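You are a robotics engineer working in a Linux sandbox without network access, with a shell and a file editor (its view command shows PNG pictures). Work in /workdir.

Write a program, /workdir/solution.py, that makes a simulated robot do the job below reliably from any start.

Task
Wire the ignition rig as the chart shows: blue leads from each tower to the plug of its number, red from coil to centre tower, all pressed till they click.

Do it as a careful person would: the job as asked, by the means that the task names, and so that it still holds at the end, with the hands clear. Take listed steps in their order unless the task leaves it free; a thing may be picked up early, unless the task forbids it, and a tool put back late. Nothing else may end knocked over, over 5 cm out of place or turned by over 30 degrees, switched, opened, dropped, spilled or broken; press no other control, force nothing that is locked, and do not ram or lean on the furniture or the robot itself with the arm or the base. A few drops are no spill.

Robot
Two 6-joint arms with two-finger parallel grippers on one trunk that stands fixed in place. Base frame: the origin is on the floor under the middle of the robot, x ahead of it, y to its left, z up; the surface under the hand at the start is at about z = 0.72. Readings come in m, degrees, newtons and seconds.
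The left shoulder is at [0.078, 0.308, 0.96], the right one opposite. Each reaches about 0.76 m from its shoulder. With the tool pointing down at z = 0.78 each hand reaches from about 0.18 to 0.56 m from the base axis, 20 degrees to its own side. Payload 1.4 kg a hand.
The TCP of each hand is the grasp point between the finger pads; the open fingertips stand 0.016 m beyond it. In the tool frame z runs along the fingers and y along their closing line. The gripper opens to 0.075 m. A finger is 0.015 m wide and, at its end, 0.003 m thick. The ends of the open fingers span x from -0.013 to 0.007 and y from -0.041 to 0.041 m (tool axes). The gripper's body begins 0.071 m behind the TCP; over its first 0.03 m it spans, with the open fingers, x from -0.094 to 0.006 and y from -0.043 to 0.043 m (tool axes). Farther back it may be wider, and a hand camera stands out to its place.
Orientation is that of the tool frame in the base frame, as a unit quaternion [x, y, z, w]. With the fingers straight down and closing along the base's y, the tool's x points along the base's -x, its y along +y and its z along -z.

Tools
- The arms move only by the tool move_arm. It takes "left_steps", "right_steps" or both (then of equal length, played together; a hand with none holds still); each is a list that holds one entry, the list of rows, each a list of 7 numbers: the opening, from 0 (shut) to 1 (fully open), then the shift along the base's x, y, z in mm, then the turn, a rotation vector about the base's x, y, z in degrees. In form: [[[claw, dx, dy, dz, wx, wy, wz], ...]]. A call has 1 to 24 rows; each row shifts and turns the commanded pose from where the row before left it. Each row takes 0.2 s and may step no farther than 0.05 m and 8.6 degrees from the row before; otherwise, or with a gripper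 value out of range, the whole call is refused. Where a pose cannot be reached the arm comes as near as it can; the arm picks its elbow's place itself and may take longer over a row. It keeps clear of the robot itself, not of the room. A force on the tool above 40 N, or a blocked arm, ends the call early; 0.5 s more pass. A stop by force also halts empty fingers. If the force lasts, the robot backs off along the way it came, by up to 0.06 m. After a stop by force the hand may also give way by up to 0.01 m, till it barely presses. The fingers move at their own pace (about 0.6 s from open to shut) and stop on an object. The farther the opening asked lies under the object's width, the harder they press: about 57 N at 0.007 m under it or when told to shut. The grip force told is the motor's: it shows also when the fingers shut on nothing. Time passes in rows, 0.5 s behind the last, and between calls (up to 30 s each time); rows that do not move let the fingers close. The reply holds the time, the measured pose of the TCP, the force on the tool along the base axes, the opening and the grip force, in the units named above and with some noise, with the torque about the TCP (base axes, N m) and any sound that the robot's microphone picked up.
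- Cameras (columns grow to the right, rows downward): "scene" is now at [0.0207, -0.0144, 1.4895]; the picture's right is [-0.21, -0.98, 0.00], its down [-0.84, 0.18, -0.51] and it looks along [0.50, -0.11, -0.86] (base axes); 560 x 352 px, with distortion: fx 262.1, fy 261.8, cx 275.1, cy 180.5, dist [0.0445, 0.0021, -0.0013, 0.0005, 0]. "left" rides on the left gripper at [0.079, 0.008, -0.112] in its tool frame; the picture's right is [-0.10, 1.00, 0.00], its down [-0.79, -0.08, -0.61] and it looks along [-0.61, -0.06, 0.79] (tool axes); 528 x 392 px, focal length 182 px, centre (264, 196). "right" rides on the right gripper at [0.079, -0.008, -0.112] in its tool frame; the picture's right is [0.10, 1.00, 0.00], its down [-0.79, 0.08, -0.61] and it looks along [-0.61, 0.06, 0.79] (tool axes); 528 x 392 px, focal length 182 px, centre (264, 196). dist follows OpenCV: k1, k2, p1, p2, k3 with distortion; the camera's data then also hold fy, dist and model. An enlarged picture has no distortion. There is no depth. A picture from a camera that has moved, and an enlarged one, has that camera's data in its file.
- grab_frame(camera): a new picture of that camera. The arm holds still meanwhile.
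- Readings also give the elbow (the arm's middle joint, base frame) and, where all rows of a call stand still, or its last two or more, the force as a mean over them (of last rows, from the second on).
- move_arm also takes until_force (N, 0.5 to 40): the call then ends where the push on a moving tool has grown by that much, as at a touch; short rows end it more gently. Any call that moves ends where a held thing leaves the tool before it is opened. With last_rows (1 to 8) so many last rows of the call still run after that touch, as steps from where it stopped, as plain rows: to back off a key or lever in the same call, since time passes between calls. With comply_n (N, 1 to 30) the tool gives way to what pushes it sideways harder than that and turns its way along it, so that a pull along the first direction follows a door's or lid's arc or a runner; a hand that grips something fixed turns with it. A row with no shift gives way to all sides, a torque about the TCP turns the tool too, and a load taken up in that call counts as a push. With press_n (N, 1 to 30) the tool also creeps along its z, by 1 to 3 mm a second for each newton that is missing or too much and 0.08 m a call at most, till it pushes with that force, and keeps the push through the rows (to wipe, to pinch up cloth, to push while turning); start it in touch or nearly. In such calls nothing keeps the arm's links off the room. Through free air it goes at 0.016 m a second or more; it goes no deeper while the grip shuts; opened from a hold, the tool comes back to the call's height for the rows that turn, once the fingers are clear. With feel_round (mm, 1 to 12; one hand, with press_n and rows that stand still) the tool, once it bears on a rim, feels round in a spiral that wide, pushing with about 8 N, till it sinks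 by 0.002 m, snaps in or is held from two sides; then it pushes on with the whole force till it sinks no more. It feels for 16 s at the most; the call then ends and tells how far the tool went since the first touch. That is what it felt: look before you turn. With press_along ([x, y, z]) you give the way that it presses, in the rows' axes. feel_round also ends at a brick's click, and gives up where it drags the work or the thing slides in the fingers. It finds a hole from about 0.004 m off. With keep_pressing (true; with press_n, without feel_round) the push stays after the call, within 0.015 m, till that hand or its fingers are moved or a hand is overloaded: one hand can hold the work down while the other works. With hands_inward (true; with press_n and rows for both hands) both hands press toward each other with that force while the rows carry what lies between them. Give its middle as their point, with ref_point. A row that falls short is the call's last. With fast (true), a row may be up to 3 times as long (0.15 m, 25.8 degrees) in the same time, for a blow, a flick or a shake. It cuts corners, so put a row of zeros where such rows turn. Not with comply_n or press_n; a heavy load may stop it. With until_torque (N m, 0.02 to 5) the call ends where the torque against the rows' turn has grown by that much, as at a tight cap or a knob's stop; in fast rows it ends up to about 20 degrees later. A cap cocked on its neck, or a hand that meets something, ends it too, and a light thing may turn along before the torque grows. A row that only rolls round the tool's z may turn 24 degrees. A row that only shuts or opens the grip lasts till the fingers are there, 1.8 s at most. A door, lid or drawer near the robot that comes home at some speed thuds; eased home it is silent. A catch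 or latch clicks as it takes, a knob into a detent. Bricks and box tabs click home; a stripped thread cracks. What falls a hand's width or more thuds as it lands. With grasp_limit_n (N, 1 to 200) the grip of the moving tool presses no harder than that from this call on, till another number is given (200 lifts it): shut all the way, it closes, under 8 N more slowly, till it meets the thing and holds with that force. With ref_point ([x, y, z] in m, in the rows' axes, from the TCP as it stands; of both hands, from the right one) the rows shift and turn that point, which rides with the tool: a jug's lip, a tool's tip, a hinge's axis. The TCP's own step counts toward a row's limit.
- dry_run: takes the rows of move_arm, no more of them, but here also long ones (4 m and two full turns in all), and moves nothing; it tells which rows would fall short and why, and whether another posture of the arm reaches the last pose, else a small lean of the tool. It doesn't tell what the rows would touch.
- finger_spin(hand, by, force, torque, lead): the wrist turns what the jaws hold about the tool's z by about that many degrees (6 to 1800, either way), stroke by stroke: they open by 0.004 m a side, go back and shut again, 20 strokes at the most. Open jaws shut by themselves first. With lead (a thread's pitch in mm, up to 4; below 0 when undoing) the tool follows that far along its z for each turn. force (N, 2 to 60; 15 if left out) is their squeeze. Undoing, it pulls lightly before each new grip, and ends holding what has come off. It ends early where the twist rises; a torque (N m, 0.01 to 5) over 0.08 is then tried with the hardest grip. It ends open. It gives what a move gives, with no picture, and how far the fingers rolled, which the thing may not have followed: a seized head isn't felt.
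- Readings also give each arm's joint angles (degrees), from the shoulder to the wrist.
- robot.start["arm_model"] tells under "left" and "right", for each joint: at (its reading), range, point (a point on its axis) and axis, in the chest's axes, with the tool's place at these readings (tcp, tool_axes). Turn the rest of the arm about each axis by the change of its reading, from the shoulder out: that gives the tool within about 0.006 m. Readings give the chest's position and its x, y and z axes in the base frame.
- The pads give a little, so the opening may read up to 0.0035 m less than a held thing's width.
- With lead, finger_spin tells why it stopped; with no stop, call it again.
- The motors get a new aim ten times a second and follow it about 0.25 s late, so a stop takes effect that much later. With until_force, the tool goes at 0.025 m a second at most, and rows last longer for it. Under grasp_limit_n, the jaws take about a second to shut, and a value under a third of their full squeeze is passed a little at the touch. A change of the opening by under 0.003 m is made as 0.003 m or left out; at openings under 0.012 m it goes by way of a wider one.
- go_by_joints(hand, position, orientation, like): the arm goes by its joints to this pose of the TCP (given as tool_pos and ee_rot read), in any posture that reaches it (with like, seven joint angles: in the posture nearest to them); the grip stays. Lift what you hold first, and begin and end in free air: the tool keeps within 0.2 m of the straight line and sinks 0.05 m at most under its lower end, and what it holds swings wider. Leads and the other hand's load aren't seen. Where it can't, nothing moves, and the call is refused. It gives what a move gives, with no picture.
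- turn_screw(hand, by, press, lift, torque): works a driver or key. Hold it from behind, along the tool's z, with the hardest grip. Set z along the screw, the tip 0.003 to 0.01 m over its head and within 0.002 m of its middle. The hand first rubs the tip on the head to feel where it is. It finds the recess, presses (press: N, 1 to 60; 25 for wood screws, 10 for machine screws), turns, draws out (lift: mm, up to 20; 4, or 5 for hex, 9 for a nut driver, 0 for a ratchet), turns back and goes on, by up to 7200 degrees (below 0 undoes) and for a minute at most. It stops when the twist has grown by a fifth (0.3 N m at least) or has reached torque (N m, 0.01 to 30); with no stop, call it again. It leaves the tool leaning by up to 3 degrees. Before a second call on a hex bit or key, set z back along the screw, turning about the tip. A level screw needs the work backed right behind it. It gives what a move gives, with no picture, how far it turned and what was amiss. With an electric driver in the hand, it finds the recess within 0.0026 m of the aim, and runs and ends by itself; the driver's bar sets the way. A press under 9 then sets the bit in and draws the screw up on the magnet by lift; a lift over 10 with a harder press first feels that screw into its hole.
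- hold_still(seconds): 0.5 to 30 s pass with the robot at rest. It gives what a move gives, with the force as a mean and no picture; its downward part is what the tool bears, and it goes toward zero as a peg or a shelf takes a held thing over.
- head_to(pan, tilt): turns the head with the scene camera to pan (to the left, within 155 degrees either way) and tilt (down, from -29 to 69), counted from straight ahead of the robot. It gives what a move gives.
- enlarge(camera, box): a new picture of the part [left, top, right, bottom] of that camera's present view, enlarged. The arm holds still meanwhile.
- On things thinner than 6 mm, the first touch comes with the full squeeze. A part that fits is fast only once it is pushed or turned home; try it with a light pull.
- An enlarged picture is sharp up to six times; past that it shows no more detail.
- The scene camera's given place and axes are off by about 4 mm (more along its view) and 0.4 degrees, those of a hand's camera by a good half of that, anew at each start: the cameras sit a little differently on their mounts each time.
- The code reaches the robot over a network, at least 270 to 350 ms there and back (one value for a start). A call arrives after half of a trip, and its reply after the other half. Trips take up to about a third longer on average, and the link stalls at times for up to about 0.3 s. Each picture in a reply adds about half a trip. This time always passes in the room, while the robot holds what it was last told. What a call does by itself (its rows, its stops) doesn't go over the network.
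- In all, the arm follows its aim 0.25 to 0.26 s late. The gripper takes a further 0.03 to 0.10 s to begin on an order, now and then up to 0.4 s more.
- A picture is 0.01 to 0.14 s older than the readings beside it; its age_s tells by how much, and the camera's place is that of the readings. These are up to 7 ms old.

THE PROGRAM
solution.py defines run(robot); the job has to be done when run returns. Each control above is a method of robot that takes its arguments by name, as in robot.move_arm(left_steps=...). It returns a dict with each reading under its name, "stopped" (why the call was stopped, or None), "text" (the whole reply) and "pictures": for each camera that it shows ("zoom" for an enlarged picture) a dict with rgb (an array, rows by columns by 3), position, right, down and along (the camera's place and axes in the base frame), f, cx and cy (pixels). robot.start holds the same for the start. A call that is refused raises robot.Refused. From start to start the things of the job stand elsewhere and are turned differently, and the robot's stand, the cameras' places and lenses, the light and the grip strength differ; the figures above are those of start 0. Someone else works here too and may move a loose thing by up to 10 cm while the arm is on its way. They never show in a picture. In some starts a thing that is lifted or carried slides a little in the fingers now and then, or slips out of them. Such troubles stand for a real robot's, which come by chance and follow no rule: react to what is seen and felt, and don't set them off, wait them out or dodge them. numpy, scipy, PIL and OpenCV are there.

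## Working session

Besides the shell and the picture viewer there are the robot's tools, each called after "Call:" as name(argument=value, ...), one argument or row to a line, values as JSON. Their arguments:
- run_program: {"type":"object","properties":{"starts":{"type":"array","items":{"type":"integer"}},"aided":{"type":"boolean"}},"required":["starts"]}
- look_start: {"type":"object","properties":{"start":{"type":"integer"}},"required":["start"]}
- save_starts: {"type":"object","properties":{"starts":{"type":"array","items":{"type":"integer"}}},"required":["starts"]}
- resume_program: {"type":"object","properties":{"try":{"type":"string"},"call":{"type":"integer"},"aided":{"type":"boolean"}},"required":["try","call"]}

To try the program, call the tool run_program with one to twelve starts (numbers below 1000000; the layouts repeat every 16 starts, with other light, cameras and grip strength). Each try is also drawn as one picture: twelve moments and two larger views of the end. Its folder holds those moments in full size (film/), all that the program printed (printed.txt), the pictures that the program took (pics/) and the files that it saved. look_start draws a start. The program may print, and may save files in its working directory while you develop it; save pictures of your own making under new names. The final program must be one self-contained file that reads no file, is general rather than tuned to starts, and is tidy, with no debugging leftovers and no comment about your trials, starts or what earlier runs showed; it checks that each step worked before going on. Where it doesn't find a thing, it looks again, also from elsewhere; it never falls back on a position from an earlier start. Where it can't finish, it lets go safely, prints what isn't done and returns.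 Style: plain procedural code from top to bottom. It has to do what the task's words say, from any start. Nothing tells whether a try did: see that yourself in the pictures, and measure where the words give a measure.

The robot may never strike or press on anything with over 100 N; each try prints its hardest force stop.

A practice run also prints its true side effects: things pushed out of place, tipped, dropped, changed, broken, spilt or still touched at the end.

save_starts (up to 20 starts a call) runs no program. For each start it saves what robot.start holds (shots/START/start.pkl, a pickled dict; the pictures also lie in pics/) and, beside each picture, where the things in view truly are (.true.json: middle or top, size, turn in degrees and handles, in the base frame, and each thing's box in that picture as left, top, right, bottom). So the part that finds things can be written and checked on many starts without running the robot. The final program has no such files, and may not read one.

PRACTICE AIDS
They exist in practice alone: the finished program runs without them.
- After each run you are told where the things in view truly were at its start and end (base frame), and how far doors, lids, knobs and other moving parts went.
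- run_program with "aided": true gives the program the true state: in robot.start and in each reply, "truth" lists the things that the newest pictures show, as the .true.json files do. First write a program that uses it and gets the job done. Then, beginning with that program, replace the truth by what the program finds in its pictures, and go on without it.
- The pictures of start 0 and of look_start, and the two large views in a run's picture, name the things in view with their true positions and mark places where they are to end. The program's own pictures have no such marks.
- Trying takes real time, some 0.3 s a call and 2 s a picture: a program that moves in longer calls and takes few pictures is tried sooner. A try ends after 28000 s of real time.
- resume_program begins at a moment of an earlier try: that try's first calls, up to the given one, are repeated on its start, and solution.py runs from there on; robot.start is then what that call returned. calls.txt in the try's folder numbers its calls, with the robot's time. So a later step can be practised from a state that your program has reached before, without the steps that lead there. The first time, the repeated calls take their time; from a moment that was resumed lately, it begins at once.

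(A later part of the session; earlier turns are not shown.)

```bash
cd /workdir && cat src/p5_trace.py src/p6_pick.py
```

```text
# ---------------------------------------------------------------- seeing cables

CABLE_RADIUS = 0.003
CABLE_LENGTH = 0.3
STEP = 0.006
BENDS = np.array([(0.0, 0.0)] + [(bend, 2 * np.pi * k / count) for bend, count in ((0.11, 6), (0.24, 9), (0.42, 11), (0.65, 12), (0.9, 14))
                                 for k in range(count)])


def find_chart():
    """Place the chart by the line along which its pale board meets the bench."""
    xs, ys = np.arange(0.17, 0.42, 0.002), np.arange(-0.32, 0.32, 0.004)
    ground = carry(rig_pose(), np.stack(np.broadcast_arrays(xs, ys[:, None], TABLE_Z), -1).reshape(-1, 3))
    view = look("scene", ground[::40], 0.01)
    r, g, b = np.moveaxis(sample(view.rgb.astype(np.float32), project(view, ground)).reshape(len(ys), -1, 3) + 1, -1, 0)
    warmth = r / b / np.median((r / b)[:, :25])
    pale = ((warmth > 1.15) & (warmth < 1.7) & (g > np.median(g[:, :25]))).astype(float)
    edge = ndimage.correlate1d(pale, np.r_[[-1.0] * 5, [0.5] * 10] / 5, 1, origin=-2)
    feet = np.c_[xs[edge.argmax(1)], ys][edge.max(1) > 0.75]
    best = feet[:0]
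    for yaw in np.arange(-0.4, 0.4, 0.01):
        ahead = feet @ [np.cos(yaw), np.sin(yaw)]
        for level in ahead[::6]:
            on_line = feet[np.abs(ahead - level) < 0.004]
            if len(on_line) > len(best):
                best = on_line
    if len(best) >= 35:
        slope, x = np.polyfit(best[:, 1], best[:, 0], 1)
        y = (best[0, 1] + best[-1, 1]) / 2
        S.chart = (x + slope * y, y, -np.arctan(slope), max(0.22, 0.44 - (best[-1, 1] - y)))


def ridge(view, colour):
    """Distance in pixels to the edge of the cable's colour, positive inside it; and where things may hide it."""
    mask = (colours(view)[colour] > 0.5).astype(np.uint8)
    within = cv2.distanceTransform(mask, cv2.DIST_L2, 5)
    distance = cv2.GaussianBlur(np.clip(within - cv2.distanceTransform(1 - mask, cv2.DIST_L2, 5), -60, 60), (0, 0), 0.6)
    widest = view.scale * (0.011 if colour == "blue" else 0.007)
    blob = cv2.distanceTransform((within < widest).astype(np.uint8), cv2.DIST_L2, 5) < widest + 2
    hidden = (colours(view)["dark"] > 1.3) | (colours(view)["red" if colour == "blue" else "blue"] > 0.5)
    return np.dstack([distance, blob | (hidden & (mask == 0))]).astype(np.float32)


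def cable_score(views, ridges, points):
    """How well the pictures agree that the points lie on the middle of a cable (at most 1)."""
    total = 0.0
    for view, image in zip(views, ridges):
        got = sample(image, project(view, points), np.nan)
        value = np.clip(got[..., 0] * depth(view, points) / view.f / CABLE_RADIUS + 0.15, -1.3, 1)
        total = total + np.nan_to_num(value * (1 - got[..., 1]) - 0.1 * got[..., 1], nan=-0.1)
    return total / len(views)


def crest_pixels(image, most):
    """Pixels on the middle of the cables in a picture."""
    distance = image[..., 0] * (1 - image[..., 1])
    pixels = np.argwhere((distance > 0.8) & (distance >= cv2.dilate(distance, np.ones((3, 3))) - 0.2))[:, ::-1]
    return pixels[::len(pixels) // most + 1]


def align_views(views):
    """Shift each picture's camera a little, so that all agree on the cables that the first one shows."""
    heights = TABLE_Z + CABLE_RADIUS + np.arange(0, 0.04, 0.0015)
    ridges = [np.maximum(ridge(view, "blue"), ridge(view, "red")) * np.float32([1, 0]) for view in views]
    points = np.stack([at_height(views[0], crest_pixels(ridges[0], 250), z) for z in heights], 1)
    if len(points) < 20:
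        return
    grid = np.array([(x, y, 0) for x in range(-7, 8) for y in range(-7, 8) if x * x + y * y < 55]) * 0.0013
    scores = [cable_score([view], [image], points - grid[:, None, None]).clip(-0.3) for view, image in zip(views[1:], ridges[1:])]
    chosen = np.zeros((len(scores),) + points.shape[:2])
    raised = 0.25 * np.minimum((heights - heights[0]) / 0.006, 1)
    shifts = {}
    for _ in range(3):
        for k in np.argsort([view.slack for view in views[1:]]):
            fit = (scores[k] + chosen.sum(0) - chosen[k] - raised).max(2).mean(1)
            shifts[k] = (fit - 0.012 * (norm(grid) / views[k + 1].slack) ** 2).argmax()
            chosen[k] = scores[k][shifts[k]]
    for k, index in shifts.items():
        views[k + 1].T = shifted(views[k + 1].T, grid[index])


def follow(views, ridges, start, directions):
    """Follow a cable from a point by a beam search. Gives the points of its middle line."""
    paths = np.tile(start, (len(directions), 1, 1))
    fan = heading(BENDS[:, 1]) * np.sin(BENDS[:, :1]) + np.cos(BENDS[:, :1]) * UP
    aloft = bench_distance(start[None])[0] > 0.04  # there no other cables mislead, so sharp hooks are believed
    bending = 1.3 * BENDS[:, 0] ** 2 / (1 + 2.0 * aloft * BENDS[:, 0] ** 2)
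    gains, best, line = np.zeros(len(paths)), 0.0, paths[0]
    for step in range(int(CABLE_LENGTH / STEP) + 1):
        ways = fan @ np.swapaxes(frame(directions, np.roll(directions, 1, 1) * [1, -2, 3] + 0.01, start)[:, :3, :3], 1, 2)
        ahead = paths[:, -1:] + STEP * ways
        gain = gains[:, None] + cable_score(views, ridges, ahead) - 0.25 - bending - 150 * np.maximum(TABLE_Z + 0.001 - ahead[..., 2], 0)
        order = np.argsort(-gain, None)[:900]
        ahead, ways, gain, parents = ahead.reshape(-1, 3)[order], ways.reshape(-1, 3)[order], gain.ravel()[order], order // len(BENDS)
        if step > 2:
            gain = gain - 250 * np.maximum(0.009 - norm(paths[parents, :-2] - ahead[:, None]).min(1), 0)
        order = np.argsort(-gain)
        cells = np.floor(ahead[order] / 0.0016) @ [1, 1e3, 1e6] + np.floor(ways[order] / 0.35) @ [1e9, 1e10, 1e11]
        kept = order[np.sort(np.unique(cells, return_index=True)[1])[:130]]
        paths, directions, gains = np.concatenate([paths[parents[kept]], ahead[kept, None]], 1), ways[kept], gain[kept]
        if gains[0] > best:
            best, line = gains[0], paths[0]
        if gains[0] < best - 2.0:
            break
    return line.copy()


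def explain(views, ridges, line, radius=CABLE_RADIUS + 0.001):
    """Mark a traced cable in the pictures as something that may hide other cables."""
    for view, image in zip(views, ridges):
        known = np.zeros(image.shape[:2], np.uint8)
        for point in denser(line):
            if depth(view, point) > 0.03:
                centre = tuple(int(16 * u) for u in project(view, point).clip(-999, 999))
                cv2.circle(known, centre, int(16 * radius * view.f / depth(view, point)), 1, -1, shift=4)
        image[..., 1] = np.maximum(image[..., 1], known * (image[..., 0] > -1))


def trace_cables(views, colour, region):
    """The middle lines of the cables of one colour in a region."""
    ridges = [ridge(view, colour) for view in views]
    points = np.vstack([view.T[:3, 3] + rays(view, crest_pixels(image, 300))[:, None] * np.arange(0.12, 1.1, 0.002)[:, None]
                        for view, image in zip(views[:3], ridges)])
    if not len(points):
        return []
    possible = region(points)
    score = np.full(possible.shape, -1.0)
    score[possible] = cable_score(views, ridges, points[possible])
    seeds = points[np.arange(len(points)), score.argmax(1)][score.max(1) > 0.4]
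    seeds = seeds[bench_distance(seeds) > np.where(seeds[:, 2] > 0.75, 0.001, -0.003)]
    lines = []
    for _ in range(30):
        score = cable_score(views, ridges, seeds)
        if not len(seeds) or score.max() < 0.4:
            break
        support = np.exp(-(norm(seeds[:, None] - seeds) / 0.03) ** 2) @ (score > 0.4)
        seed = seeds[(score * np.minimum(support, 12)).argmax()]
        line = follow(views, ridges, seed, spread_directions(30))
        for _ in range(2):
            if len(line) > 4:
                line = follow(views, ridges, line[-1], unit(line[-3:-2] - line[-1]))
        seeds = seeds[norm(seeds - seed) > 0.008]
        if len(line) >= 6 and np.median(bench_distance(line)) > -0.002:
            line[1:-1] = (line[:-2] + 2 * line[1:-1] + line[2:]) / 4
            lines.append(line)
            explain(views, ridges, line)
    return lines


def trace_from_boot(views, ridges, B):
    """The cable that leaves a boot's tail."""
    return follow(views, ridges, carry(B, TAIL_END), SIGHTS[SIGHTS @ B[:3, 0] < -0.8])


def find_boots(views, colour, region):
    """The boots in a region, each with the cable that leaves it. The pictures are shifted to agree on them."""
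    turns = (frame(spread_directions(130), np.array([0.3, 0.5, 0.8]), np.zeros(3))[:, None, :3, :3]
             @ turn(2, np.radians(np.arange(0, 360, 20)))).reshape(-1, 3, 3)
    ridges = [ridge(view, colour) for view in views]

    def fitted(start):
        B, shares, shifts = fit_boot(views, colour, start, np.array([0.003] * 3 + [0.2, 0.2, 0.3]))
        moved = [SimpleNamespace(**{**vars(view), "T": shifted(view.T, -shift)}) for view, shift in zip(views, shifts)]
        share = np.sort(shares)[-3:].mean()
        line = trace_from_boot(moved, ridges, B) if share > 0.35 else []
        return SimpleNamespace(pose=B, line=line, share=share, shifts=shifts * (shares > 0.4)[:, None],
                               merit=share + 0.15 * min(len(line) / 10, 1))

    boots = []
    for pin in find_pins(views, colour, region)[:8]:
        if any(norm(carry(boot.pose, PIN_MIDDLE) - pin) < 0.015 for boot in boots):
            continue
        fits = [fitted(start) for start in likely_boots(views, colour, pose(turns, pin - turns @ PIN_MIDDLE), 2)]
        boot = max(fits, key=lambda fit: fit.merit)
        if boot.share > 0.33 and boot.merit < 0.85:
            fits += [fitted(boot.pose @ pose(turn(2, roll), np.zeros(3))) for roll in np.radians([60, 120, 180, 240, 300])]
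            boot = max(fits, key=lambda fit: fit.merit)
        say('   boot %.2f %d' % (boot.share, len(boot.line)))
        if boot.share > 0.45 and len(boot.line) > 5:
            boots = [other for other in boots if other.merit > boot.merit or not same_boot(boot, other)]
            if not any(same_boot(boot, other) for other in boots):
                boots.append(boot)
                for view, shift in zip(views, boot.shifts):
                    view.T = shifted(view.T, -shift / len(boots))
    return boots


def same_boot(a, b):
    """Whether two finds are one boot: they lie in one place, or near each other with the same cable leaving them."""
    apart = norm(a.pose[:3, 3] - b.pose[:3, 3])
    shared = np.median(norm(a.line[4:14, None] - denser(b.line[:24])).min(1))
    return apart < 0.012 or (apart < 0.04 and shared < 0.005)


def denser(line):
    at = np.arange(0, len(line) - 0.9, 0.25)
    return np.stack([np.interp(at, np.arange(len(line)), c) for c in line.T], -1)


def survey(hand, centre, half):
    """Pictures of a patch of the bench from the scene camera and from several places of a hand's camera."""
    corners = centre + np.array([[x, y, z] for x in (-1, 1) for y in (-1, 1) for z in (0, 1)]) * np.r_[half, 0.04]
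    views = [look("scene", corners, 0.01)]
    register(views[0], 0.01, 6)
    options = viewing_poses(hand, centre, 0.27, 0.36)
    eyes = unit((forward(hand, options) @ mount(hand))[:, :3, 3] - centre)
    visited = [unit(views[0].T[:3, 3] - centre)]
    for _ in range(7):
        if len(views) == 5 or not len(options):
            break
        novelty = np.min([norm(eyes - eye) for eye in visited], 0).clip(max=0.6)
        k = (novelty + 0.6 * eyes[:, 2] - 0.1 * norm(options - joints(hand))).argmax()
        visited.append(eyes[k])
        if travel({hand: options[k]}):
            views.append(look(hand, corners, 0.0))
            register(views[-1], 0.035, 5)
    align_views(views)
    return views


# ---------------------------------------------------------------- picking a lead up by its cable

PICK_OPENING = 0.018
FINGERTIPS = np.array([[x, y * (PICK_OPENING / 2 + 0.001), 0.016] for x in (-0.007, 0.005) for y in (-1, 1)])


def backed(T, distance):
    """The tool's pose drawn back along its fingers."""
    return shifted(T, -np.asarray(distance)[..., None] * T[..., :3, 2])


def holds_cable(hand):
    return 0.0025 < opening(hand) < 0.0075


def pinch_poses(line):
    """Ways to pinch a cable, as tool poses, their places on the line and their costs."""
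    k, sign, tilt, lean = (a.ravel() for a in np.meshgrid(
        np.arange(2, len(line) - 2), (1, -1), np.radians([-20, 0, 15, 30, 42]), np.radians([-36, -18, 0, 18, 36])))
    along = unit(line[k + 2] - line[k - 2])
    T = frame(-UP, sign[:, None] * along, line[k]) @ pose(turn(0, lean) @ turn(1, -tilt), np.zeros(3))
    T = T @ pose(np.eye(3), [0.001, 0, -0.007])
    sunk = np.maximum(-0.0035 - bench_distance(carry(T, FINGERTIPS)).min(-1), 0) / -T[:, 2, 2]
    from_end = STEP * np.minimum(k, len(line) - 1 - k)
    beside = bench_distance(carry(backed(T, sunk), FINGERTIPS * [1, 1.1, 1]) + 0.008 * UP).min(-1)
    cost = (0.6 * tilt ** 2 + 2.2 * lean ** 2 + 3 * along[:, 2] ** 2 + 60 * sunk + 200 * np.maximum(0.11 - from_end, 0) ** 2
            + 500 * np.maximum(0.004 - beside, 0) + 2 * (beside < 0))
    good = (sunk < 0.0085) & (np.abs(along[:, 2]) < 0.75)
    return backed(T, sunk)[good], k[good], cost[good]


def best_pinch(line, others, region):
    """The cheapest way to pinch a cable within a region without meeting the others: its cost, the hand and the pose."""
    T, k, cost = pinch_poses(line)
    cost = cost + 99 * ~region(line[k])
    ends = np.vstack([boot_places(other) for other in [line] + others])
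    cost = cost + 60 * np.maximum(0.04 - norm(line[k, None] - ends).min(1), 0)
    points = np.vstack([line] + others)
    local = carry(inverse(T), points)
    near = box_distance(np.abs(local[..., 0] + 0.002) - 0.008, np.abs(local[..., 1]) - PICK_OPENING / 2 - 0.003, local[..., 2] - 0.016)
    near[:, :len(line)][np.abs(np.arange(len(line)) - k[:, None]) < 8] = 1
    cost = cost + 250 * np.maximum(0.012 - near.min(1), 0)
    cost = cost + 1.5 * sum(norm(line[k] - place) < 0.025 for place in S.missed)
    best = (np.inf, None, None)
    for hand in SIDE:
        q, above = joints_for(hand, T), joints_for(hand, backed(T, 0.055))
        room = np.minimum(np.minimum(joint_room(hand, q), joint_room(hand, above)), q[:, 2] - 0.4)
        index = np.flatnonzero(room > 0.05)
        total = cost[index] + 2 * np.maximum(0.25 - room[index], 0)
        index, total = index[np.argsort(total)[:400]], np.sort(total)[:400]
        if len(index):
            gaps = room_gaps(hand, q[index], PICK_OPENING)
            body, fingers = gaps[:, 2 * len(FINGER_BALLS):].min(1), gaps[:, :2 * len(FINGER_BALLS)].min(1)
            shanks = gaps[:, :2 * len(FINGER_BALLS)][:, np.tile(FINGER_BALLS[:, 2] < 0, 2)].min(1)
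            total = (total + 60 * np.maximum(0.025 - body, 0) + 400 * np.maximum(0.005 - shanks, 0)
                     + 99 * ((body < 0.008) | (fingers < -0.006)))
            total = total + 40 * np.maximum(0.015 - strand_gap(hand, q[index], PICK_OPENING), 0)
            if total.min() < best[0]:
                best = (total.min(), hand, T[index[total.argmin()]])
    return best


def boot_places(line):
    """About where the boots lie that a traced cable ends in."""
    return np.array([line[end] + 0.02 * unit(line[end] - line[near]) for end, near in ((0, 2), (-1, -3))])


def covers(other, line):
    """From 0 to 1, how surely another cable lies across a lead; one under it, which its pins may rake up, counts less."""
    apart, to_boots = denser(other)[:, None] - line, denser(other)[:, None] - boot_places(line)
    crossing = norm(apart[..., :2]) < 0.005
    return max(0.2 + 0.8 * (apart[crossing][:, 2].max() > 0.003) if crossing.any() else 0,
               0.7 * ((norm(to_boots[..., :2]) < 0.022) & (to_boots[..., 2] > 0.002)).any())


def on_rig(points):
    """From 0 to 1, how likely it is that plugged cables will come to lie over the points."""
    x, y, _ = np.moveaxis(to_rig(points), -1, 0)
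    return np.clip(1 - box_distance(np.abs(x - 0.02) - 0.14, np.abs(y) - 0.14, -1.0) / 0.04, 0, 1)


def is_plugged(line):
    tails = [carry(B, TAIL_END) for B in S.plugged.values()]
    if any(norm(line - tail).min() < 0.015 for tail in tails):
        return True
    return len(S.strands) > 0 and np.mean(cKDTree(S.strands).query(line)[0] < 0.006) > 0.5


def lift_by_cable(hand, T, lines, colour):
    """Pinch the cable at the tool's pose T, after a close look at where it lies now, and lift it."""
    S.claw[hand] = PICK_OPENING
    if not travel({hand: joints_for(hand, backed(T, 0.055))}):
        return False
    glide({hand: backed(T, 0.035)})
    settle(hand, backed(T, 0.035), tolerance=0.002)
    points = np.vstack(lines)
    points = points[norm(points - T[:3, 3]) < 0.04]
    view = look(hand, points, 0.02)
    steps = np.arange(-0.01, 0.0101, 0.001)
    shifts = (steps[:, None, None] * T[:3, 1] + steps[::2, None] * T[:3, 0]).reshape(-1, 3)
    score = cable_score([view], [ridge(view, colour)], points + shifts[:, None]).clip(-0.2).mean(1)
    k = (score - 2000 * dot(shifts, shifts)).argmax()
    if score[k] < 0.3:
        return False
    T = shifted(T, shifts[k] * [1, 1, 0])
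    settle(hand, backed(T, 0.02), tolerance=0.0015)
    glide({hand: T}, 0.04, until_force=20)
    set_grip(hand, 0.0)
    if holds_cable(hand):
        glide({hand: shifted(T, 0.03 * UP)}, 0.04)
    if holds_cable(hand):
        return True
    S.missed.append(T[:3, 3])
    set_grip(hand, PICK_OPENING)
    glide({hand: backed(T, 0.055)})
    return False


def pick_options(found, colour, region):
    """The ways to pick a loose lead of a colour, or one of the other colour that lies on such a lead."""
    lines = [(kind, line) for kind in found for line in found[kind]]
    loose = np.array([len(line) > (10 if kind == "blue" else 22) and not is_plugged(line) for kind, line in lines])
    wanted = loose & [kind == colour for kind, _ in lines]
    cover = np.array([[other is not line and covers(other, line) for _, other in lines] for _, line in lines], float)
    urge = np.array([on_rig(line).max() for _, line in lines]) * loose
    options = []
    for k, (kind, line) in enumerate(lines):
        frees = wanted & (cover[:, k] > 0.5)
        if wanted[k] or (loose[k] and len(line) > 30 and (frees.any() or urge[k] > 0.9)):
            cost, hand, T = best_pinch(line, [other for _, other in lines if other is not line], region)
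            cost += (4.5 * cover[k].sum() + 12 * max(0.27 - STEP * len(line), 0) - 2.5 * max(urge[k], (urge * frees).max())
                     + (kind != colour) * (2 + 1.5 * S.moved_aside))
            if cost < 50:
                options.append(SimpleNamespace(cost=cost, hand=hand, pose=T, colour=kind, line=line))
    return options


def pick_from(centre, half, colour):
    """Pick the lead that is easiest to get from a patch of the bench. Gives the pick, or None."""
    looker = min(SIDE, key=lambda hand: norm(centre[:2] - [0.06, 0.3 * SIDE[hand]]))
    views = survey(looker, centre, half)

    def in_patch(points):
        return (np.abs(points[..., :2] - centre[:2]) < half + 0.03).all(-1) & (points[..., 2] > TABLE_Z) & (points[..., 2] < 0.9)

    found = {kind: trace_cables(views, kind, in_patch) for kind in ("blue", "red")}
    options = pick_options(found, colour, in_patch) if found[colour] else []
    keep('pick', views, found, options)
    say('options', [(o.colour[0], round(o.cost, 1)) for o in options])
    if not options:
        return None
    pick = min(options, key=lambda option: option.cost)
    S.loose = S.loose[cKDTree(pick.line[:, :2]).query(S.loose[:, :2])[0] > 0.012]
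    rest(OTHER[pick.hand])
    return pick if lift_by_cable(pick.hand, pick.pose, found[pick.colour], pick.colour) else None
```

```bash
cd /workdir && cat src/p7_plan.py src/p9_wire.py src/dev_tail.py src/e14.py
```

```text
# ---------------------------------------------------------------- planning how the boots go in
# A grip is the tool's pose in the frame of the boot whose tail it holds.

GRIP_POINT = np.array([-0.0165, 0.0, -0.0045])
RELEASE_OPENING = 0.02
STIFFNESS = np.array([300.0, 300.0, 300.0, 11.0, 10.0, 9.0])  # of the joints, N m per radian
HEADINGS = np.radians(np.arange(-180, 180, 10))
LEANS, TILTS = (a.ravel() for a in np.meshgrid(np.radians(np.r_[-160:-60:20, -60:61:10, 80:181:20]), np.radians([-15, 0, 10, 20, 30])))
REGRIP_COST = 6.0
GRIPS = (pose(turn(0, LEANS) @ turn(1, -TILTS), GRIP_POINT - np.outer(0.003 * np.abs(TILTS) + 0.0017 * np.abs(np.sin(LEANS)), [1, 0, 0]))
         @ pose(np.eye(3), [0.001, 0.0, -0.006]))


def seated(name, angle):
    """Pose of a boot that is home in a socket, with its tail heading that way."""
    return frame(-UP, -heading(np.asarray(angle, float)), socket_place(name) + BARREL_BASE * UP)


def yielding(hand, q, point):
    """How far the joints must be aimed beyond q for each newton that a point of the tool is to push along x, y and z."""
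    T = forward(hand, q[..., None, :] + 1e-4 * np.eye(7, 6))
    places = dot(T[..., :3, :3], point[..., None, None, :]) + T[..., :3, 3]
    return (places[..., :6, :] - places[..., 6:, :]) / 1e-4 / STIFFNESS[:, None]


def pressing_costs(hand, T, point, width):
    """How awkward it is for a hand to press down with a point of its tool at the poses T."""
    q, point = joints_for(hand, T), np.broadcast_to(point, T.shape[:-2] + (3,))
    room = np.minimum(joint_room(hand, q), joint_room(hand, joints_for(hand, shifted(T, 0.04 * UP))))
    room = np.minimum(np.minimum(room, joint_room(hand, q - 25 * yielding(hand, q, point)[..., 2]) + 0.05), np.nan_to_num(q[..., 2]) - 0.38)
    good, cost = room > 0.06, np.full(room.shape, 99.0)
    if good.any():
        gaps = room_gaps(hand, q[good], width)
        body, fingers = gaps[:, 2 * len(FINGER_BALLS):].min(1), gaps[:, :2 * len(FINGER_BALLS)].min(1)
        strut = unit(point[good] + TCP_FROM_WRIST + [0, 0, 0.04])
        cost[good] = (12 * np.maximum(0.3 - room[good], 0) ** 2 + 12 * np.maximum(1.05 - q[good][:, 2], 0) ** 2
                      + 2.5 * (1 + dot(T[good][:, 2, :3], strut))
                      + 100 * np.maximum(0.025 - body, 0) + 250 * np.maximum(0.004 - fingers, 0)
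                      + 99 * ((body < 0.006) | (fingers < -0.002))
                      + 25 * np.maximum(0.008 - strand_gap(hand, q[good], width), 0))
    return cost


def seating_costs(hand, name, grips):
    """For each grip and heading of the tail, how awkward it is for the hand to put a boot into a socket."""
    boots = seated(name, HEADINGS)
    tail_gap = bench_distance(carry(boots, TAIL_END - np.outer([0, 0.012, 0.025], [1, 0, 0]))).min(1)
    slant = np.arccos(unit(PIN_TIP - (grips @ mount(hand))[:, :3, 3])[:, 2:])  # seen from straight above, the boot hides its pin
    return (pressing_costs(hand, boots @ grips[:, None], carry(inverse(grips), PIN_TIP)[:, None], RELEASE_OPENING)
            + 100 * np.maximum(0.014 - tail_gap, 0) + 99 * (tail_gap < 0.006)
            + 80 * np.maximum(0.6 - slant, 0) ** 2 + 15 * np.maximum(slant - 0.95, 0) ** 2)


def loop_shapes(names):
    """For each pair of tail headings, the curve that a lead's cable would roughly take, seen from above."""
    ways = heading(HEADINGS)[:, :2]
    a, b = (socket_place(name)[:2] - TAIL_END[0] * ways for name in names)
    t = np.linspace(0, 1, 25)[:, None]
    chord = (1 - t) ** 2 * (1 + 2 * t) * a[:, None, None] + t ** 2 * (3 - 2 * t) * b[:, None]
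    bulge = t * (1 - t) ** 2 * ways[:, None, None] + t ** 2 * (1 - t) * ways[:, None]
    size = np.full(chord.shape[:2] + (1, 1), 0.3)
    for _ in range(8):
        length = norm(np.diff(chord + size * bulge, axis=2)).sum(2)
        size = np.clip(size + 1.5 * (0.87 * CABLE_LENGTH - length)[..., None, None], 0.05, 1.2)
    return chord + size * bulge


def loop_costs(names):
    """For each pair of tail headings, how sharply the cable bends and how near it comes to free sockets."""
    curves = loop_shapes(names)
    steps = np.diff(curves, axis=2)
    bends = np.arccos(np.clip(dot(unit(steps[:, :, 1:]), unit(steps[:, :, :-1])), -1, 1))
    cost = 0.004 * np.minimum(bends ** 2 / np.maximum(norm(steps[:, :, 1:]), 0.008), 150).sum(2)
    for name in SOCKETS:
        if name not in S.plugged:
            part = {names[0]: slice(8, None), names[1]: slice(-8)}.get(name, slice(None))
            nearest = norm(curves[:, :, part] - socket_place(name)[:2]).min(2)
            cost = cost + (0.8 if name in ("coil", "centre tower") else 2.0) * np.exp(-(nearest / 0.028) ** 2)
    return cost


def make_plan(names, colour):
    """Costs of all the ways to put in one lead, for both ways to share its sockets out between the hands."""
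    plan = SimpleNamespace(names=names, colour=colour, shares=[dict(zip(SIDE, pair)) for pair in (names, names[::-1])])
    leftward = socket_place(names[1])[1] - socket_place(names[0])[1]
    loop = loop_costs(names)
    plan.loop = np.array([loop + 10 * max(leftward, 0), loop.T + 10 * max(-leftward, 0)])
    plan.seating = {hand: np.array([seating_costs(hand, share[hand], GRIPS) for share in plan.shares]) for hand in SIDE}
    plan.failed = {name: np.zeros(len(HEADINGS)) for name in names}
    return plan


def off_heading(angle):
    """How far each of the headings is from an angle."""
    return np.abs((HEADINGS - angle + np.pi) % (2 * np.pi) - np.pi)


def tail_heading(B):
    return np.arctan2(-B[1, 0], -B[0, 0])


def hand_costs(plan, hand):
    """For each share and heading of the tail, the cost of a hand's part: with the grip that it has, and with a new one."""
    costs = np.full((2, 2, len(HEADINGS)), 99.0)
    for k, share in enumerate(plan.shares):
        name = share[hand]
        if name in S.plugged:
            costs[0, k] *= (off_heading(tail_heading(S.plugged[name])) > 0.09) | (hand in S.held)
            continue
        if hand in S.held:
            costs[0, k] = plan.failed[name] + seating_costs(hand, name, inverse(S.held[hand])[None])[0]
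        again = REGRIP_COST * (hand in S.held) * (3 if any(name in S.plugged for name in plan.names) else 1)
        costs[1, k] = 0.5 * plan.failed[name] + plan.seating[hand][k].min(0) + again
    return costs


def heading_costs(plan):
    """Cost for each share and each pair of tail headings (left, right)."""
    return plan.loop + hand_costs(plan, "left").min(0)[:, :, None] + hand_costs(plan, "right").min(0)[:, None]


def best_seating(plan):
    """The cheapest way to go on: its cost, and for each hand the socket, the tail's heading and whether it must grip anew."""
    cost = heading_costs(plan)
    k, *ways = index = np.unravel_index(cost.argmin(), cost.shape)
    return SimpleNamespace(cost=cost.min(), index=index, sockets=plan.shares[k], angles=dict(zip(SIDE, HEADINGS[ways])),
                           anew=[hand for hand, way in zip(SIDE, ways) if hand in S.held and hand_costs(plan, hand)[:, k, way].argmin()])


def grip_costs(plan, hand):
    """For each of the grips that a free hand may take, how much more than the best one it costs to go on with."""
    others = heading_costs(plan).min(2 if hand == "left" else 1) - plan.seating[hand].min(1)
    cost = (plan.seating[hand] + others[:, None]).min((0, 2)).reshape(len(set(TILTS)), -1)
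    cost = np.minimum(cost - cost.min(), REGRIP_COST)
    cost = (0.5 * cost + 0.5 * ndimage.uniform_filter(cost, 3, mode="nearest")).ravel() + 2 * (TILTS - 0.2) ** 2
    return cost - cost.min()


# ---------------------------------------------------------------- the job

JOBS = [(("tower %d" % n, "plug %d" % n), "blue") for n in (1, 2, 5, 6, 3, 4)] + [(("coil", "centre tower"), "red")]
TRIES = 30
PATCH = np.array([0.2, 0.15])


def colour_at(name):
    return "red" if name in ("coil", "centre tower") else "blue"


def loose_cable(view, colour):
    """The places on the bench where a scene picture shows cable of a colour that is not plugged."""
    image = ridge(view, colour)
    for line in S.plugged_lines:
        explain([view], [image], line, 0.008)
    seen = at_height(view, crest_pixels(image, 2000), TABLE_Z + 0.01)
    return seen[bench_distance(seen) > -0.04]


def patch_to_search(plan, searched):
    """The middle of the patch with the most loose cable, above all where the next lead will lie, and the least searched."""
    rest(*SIDE)
    view = look("scene", carry(rig_pose(), [[x, y, TABLE_Z] for x in (-0.2, 0.35) for y in (-0.4, 0.45)]), 0.0)
    seen = {colour: loose_cable(view, colour) for colour in ("blue", "red")}
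    S.loose = np.vstack(list(seen.values()))
    places = to_rig(seen[plan.colour])[:, :2]
    weight = 1 + 3 * on_rig(seen[plan.colour]) * (len(S.plugged) < 6) + (places[:, 1] * SOCKETS[plan.names[1]][1] > 0)
    centres = np.array([(x, y) for x in np.arange(-0.04, 0.2, 0.03) for y in np.arange(-0.26, 0.29, 0.03)])
    amount = np.exp(-(((places - centres[:, None]) / (0.8 * PATCH)) ** 4).sum(-1)) @ weight + 30 * np.abs(centres[:, 1])
    for place in searched:
        amount = amount * (1 - 0.5 * np.exp(-(norm(centres - to_rig(place)[:2]) / 0.15) ** 2))
    return carry(rig_pose(), np.r_[centres[amount.argmax()], TABLE_Z + 0.005])


def fetch(plan):
    """Pick a loose lead up by its cable, moving aside what lies on it. Gives the hand that holds it, or None."""
    searched = []
    for _ in range(8):
        searched.append(patch_to_search(plan, searched))
        pick = pick_from(searched[-1], PATCH, plan.colour)
        say('pick', to_rig(searched[-1]), pick and (pick.hand, pick.colour))
        if pick and pick.colour == plan.colour:
            return pick.hand
        if pick:
            S.moved_aside += 1
            searched.pop()
            if hoist(pick.hand):
                lay_down(pick.hand)
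            else:
                let_go(pick.hand, TAKE_OPENING)
    return None


def inspect():
    """Look the rig over: strike off the sockets that are seen to be empty, and trace the plugged cables."""
    hand = max(SIDE, key=lambda hand: SIDE[hand] * rig_pose()[1, 3])
    rest(OTHER[hand])
    views = survey(hand, carry(rig_pose(), [0.02, 0.0, 0.79]), [0.2, 0.2])
    ridges = {colour: [ridge(view, colour) for view in views] for colour in ("blue", "red")}
    S.plugged_lines = []
    for name, B in list(S.plugged.items()):
        if max(find_hole(view, socket_place(name), 0.004)[1] for view in views) > 0.38:
            say('EMPTY', name)
            del S.plugged[name]
            S.pops = max(S.pops - 1, 0)
            continue
        options = seated(name, tail_heading(B) + np.radians(np.arange(-45, 46, 5)))
        stubs = carry(options, TAIL_END - np.outer([0.002, 0.005, 0.008], [1, 0, 0]))
        B = S.plugged[name] = options[cable_score(views, ridges[colour_at(name)], stubs).mean(1).argmax()]
        S.plugged_lines.append(trace_from_boot(views, ridges[colour_at(name)], B))
    S.strands = np.vstack([np.zeros((0, 3))] + S.plugged_lines)
    keep('rig', views)
    say('inspect', [6 * len(l) - 6 for l in S.plugged_lines])


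def press_loose():
    """After a pop that nothing explains, press the plugged boots again till the loose one has clicked."""
    for name, B in list(S.plugged.items())[::-1]:
        if S.pops > 0:
            hand = min(SIDE, key=lambda hand: pressing_pose(hand, name, B)[0])
            rest(OTHER[hand])
            clicked = press_home(hand, name, colour_at(name), B)
            if clicked is None:
                del S.plugged[name]
            S.pops -= clicked is not False
    S.pops = 0


def raise_lead(hand):
    """Lift the lead that a hand holds and hold it up. Gives False where it is caught on something."""
    if not hoist(hand):
        return False
    present(hand, -S.held[hand][:3, 0] if hand in S.held else np.zeros(3))
    return True


def wire(names, colour):
    """Put in one lead, starting afresh from whatever state a mishap leaves. Gives whether it is in."""
    plan = make_plan(names, colour)
    for _ in range(TRIES):
        for hand in [hand for hand in S.held if not holds_boot(hand)]:
            say('lost', hand, opening(hand))
            let_go(hand, TAKE_OPENING)
        home = [name for name in names if name in S.plugged]
        checkpoint(names=names)
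        if len(home) == 2:
            return True
        if len(home) + len(S.held) == 2:
            seat_boot(plan)
        elif home:
            unplug(home[0], colour)
        else:
            holder = next(iter(S.held), None) or fetch(plan)
            if holder is None:
                break
            trouble = "lost" if tool(holder)[2, 3] < 1.15 and not raise_lead(holder) else take_boot(holder, plan)
            say('take', trouble)
            if trouble == "lost":
                let_go(holder, TAKE_OPENING)
            elif trouble:
                lay_down(holder)
    return False


def set_up(robot):
    begin(robot)
    rest(*SIDE)
    if not find_rig():
        return False
    find_chart()
    choose_rests()
    calibrated = []
    for hand in SIDE:
        calibrated.append(calibrate_arm(hand) or calibrate_arm(hand))
        rest(hand)
    say('set up', calibrated, S.calibration[:4], np.round(S.chart, 3))
    return all(calibrated)


def open_jobs():
    return [(names, colour) for names, colour in JOBS if not all(name in S.plugged for name in names)]


def free_hands():
    """Put down whatever the hands hold."""
    holders = list(S.held) or [hand for hand in SIDE if holds_cable(hand)]
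    for hand in holders[1:]:
        let_go(hand, TAKE_OPENING)
    for hand in holders[:1]:
        if len(S.plugged) % 2:
            let_go(hand, TAKE_OPENING)
        else:
            lay_down(hand)


def wire_all():
    for _ in range(3):
        for names, colour in open_jobs():
            say('JOB', names)
            if not wire(names, colour):
                say('JOB FAILED')
                free_hands()
            inspect()
            press_loose()


def run(robot):
    try:
        if set_up(robot):
            wire_all()
        else:
            print("The rig could not be found and measured.")
    except robot.Refused as refusal:
        print("The robot refused a call:", refusal)
        free_hands()
    rest(*SIDE)
    for names, colour in open_jobs():
        print("Not done: the %s lead from %s to %s." % (colour, *names))

# ================= development only
import pickle, os, time, sys, glob
np.set_printoptions(precision=4, suppress=True, linewidth=200)
_call = call
LIMIT = 1e9
class Enough(Exception): pass
DEV = SimpleNamespace(n=0, log=[], t0=time.process_time())
def call(name, **arguments):
    if S.last['time_s'] > LIMIT: say('TIME'); raise Enough()
    r = _call(name, **arguments); DEV.n += 1
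    if r.get('stopped'): say('STOP', r['stopped'].split('hand)')[-1][:70])
    known = ('left', 'right', 'time_s', 'chest', 'head', 'stopped', 'text', 'pictures', 'truth')
    extra = {a: b for a, b in r.items() if not a.startswith(known + ('stops so',)) and 'times' not in a and a != 'taken'}
    if extra: say(str(extra)[:200])
    if r.get('stopped') and 'blocked' in r['stopped']: keep('blocked')
    return r
def say(*a):
    import re
    t = re.sub(r'np\.\w+\(([^)]*)\)', r'\1', ' '.join(str(x) for x in a)).replace("'", '')
    print('[%d %.0fs cpu%.0f]' % (DEV.n, S.last['time_s'], time.process_time() - DEV.t0), t, flush=True, file=open('log.txt', 'a'))
def checkpoint(tag='', **more):
    d = {k: v for k, v in vars(S).items() if k != 'robot'}; d['last'] = {a: b for a, b in S.last.items() if a != 'pictures'}
    pickle.dump((d, more), open('ck_%04d%s.pkl' % (DEV.n, tag), 'wb')); say('checkpoint', tag)
def restore(robot, path):
    d, more = pickle.load(open(glob.glob('/workdir/runs/' + path + '*.pkl')[0], 'rb')); vars(S).update(d); S.robot = robot
    DEV.n = int(path.split('ck_')[1][:4])
    return more
def savelog(): pickle.dump(DEV.log, open('log.pkl', 'wb'))
def auto(robot):
    for f in sorted(glob.glob('/workdir/runs/*/ck_*.pkl'), reverse=True):
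        d, more = pickle.load(open(f, 'rb'))
        if abs(d['last']['time_s'] - robot.start['time_s']) < 3 and all(np.allclose(d['last'][h + '_tool_pos'], robot.start[h + '_tool_pos'], atol=6e-4) for h in SIDE):
            S.pops = 0; vars(S).update(d); S.robot = robot; take_readings(robot.start); DEV.n = int(f.split('ck_')[1][:4]); print('restored', f)
            return more
    raise RuntimeError('no checkpoint')
def keep(tag, *things):
    def strip(x):
        if isinstance(x, (list, tuple)): return type(x)(strip(y) for y in x)
        if isinstance(x, SimpleNamespace): return SimpleNamespace(**{k: v for k, v in vars(x).items() if k != 'colours'})
        return x
    st = {k: v for k, v in vars(S).items() if k not in ('robot', 'scene', 'hand_view')}; st['last'] = {a: b for a, b in S.last.items() if a != 'pictures'}
    pickle.dump((strip(things), st), open('keep_%04d_%s.pkl' % (DEV.n, tag), 'wb'))
def F(h): return np.array(S.last.get(h + '_mean force', S.last[h + '_force']))
_wire = wire
def wire(names, colour):
    import traceback
    for _ in range(4):
        try: return _wire(names, colour)
        except Enough: raise
        except Exception: say('CRASH', traceback.format_exc()[-900:])
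    return False
_run = run
def run(robot):
    try:
        if robot.start['time_s'] > 1:
            more = auto(robot)
            if ONE: wire(more['names'], colour_at(more['names'][0]))
            else: wire_all()
            rest(*SIDE)
        else: _run(robot)
    except Enough: pass
    print('plugged', len(S.plugged), 'time', int(S.last['time_s']), 'calls', DEV.n)
ONE = False
ONE = False
LIMIT = 2600
```

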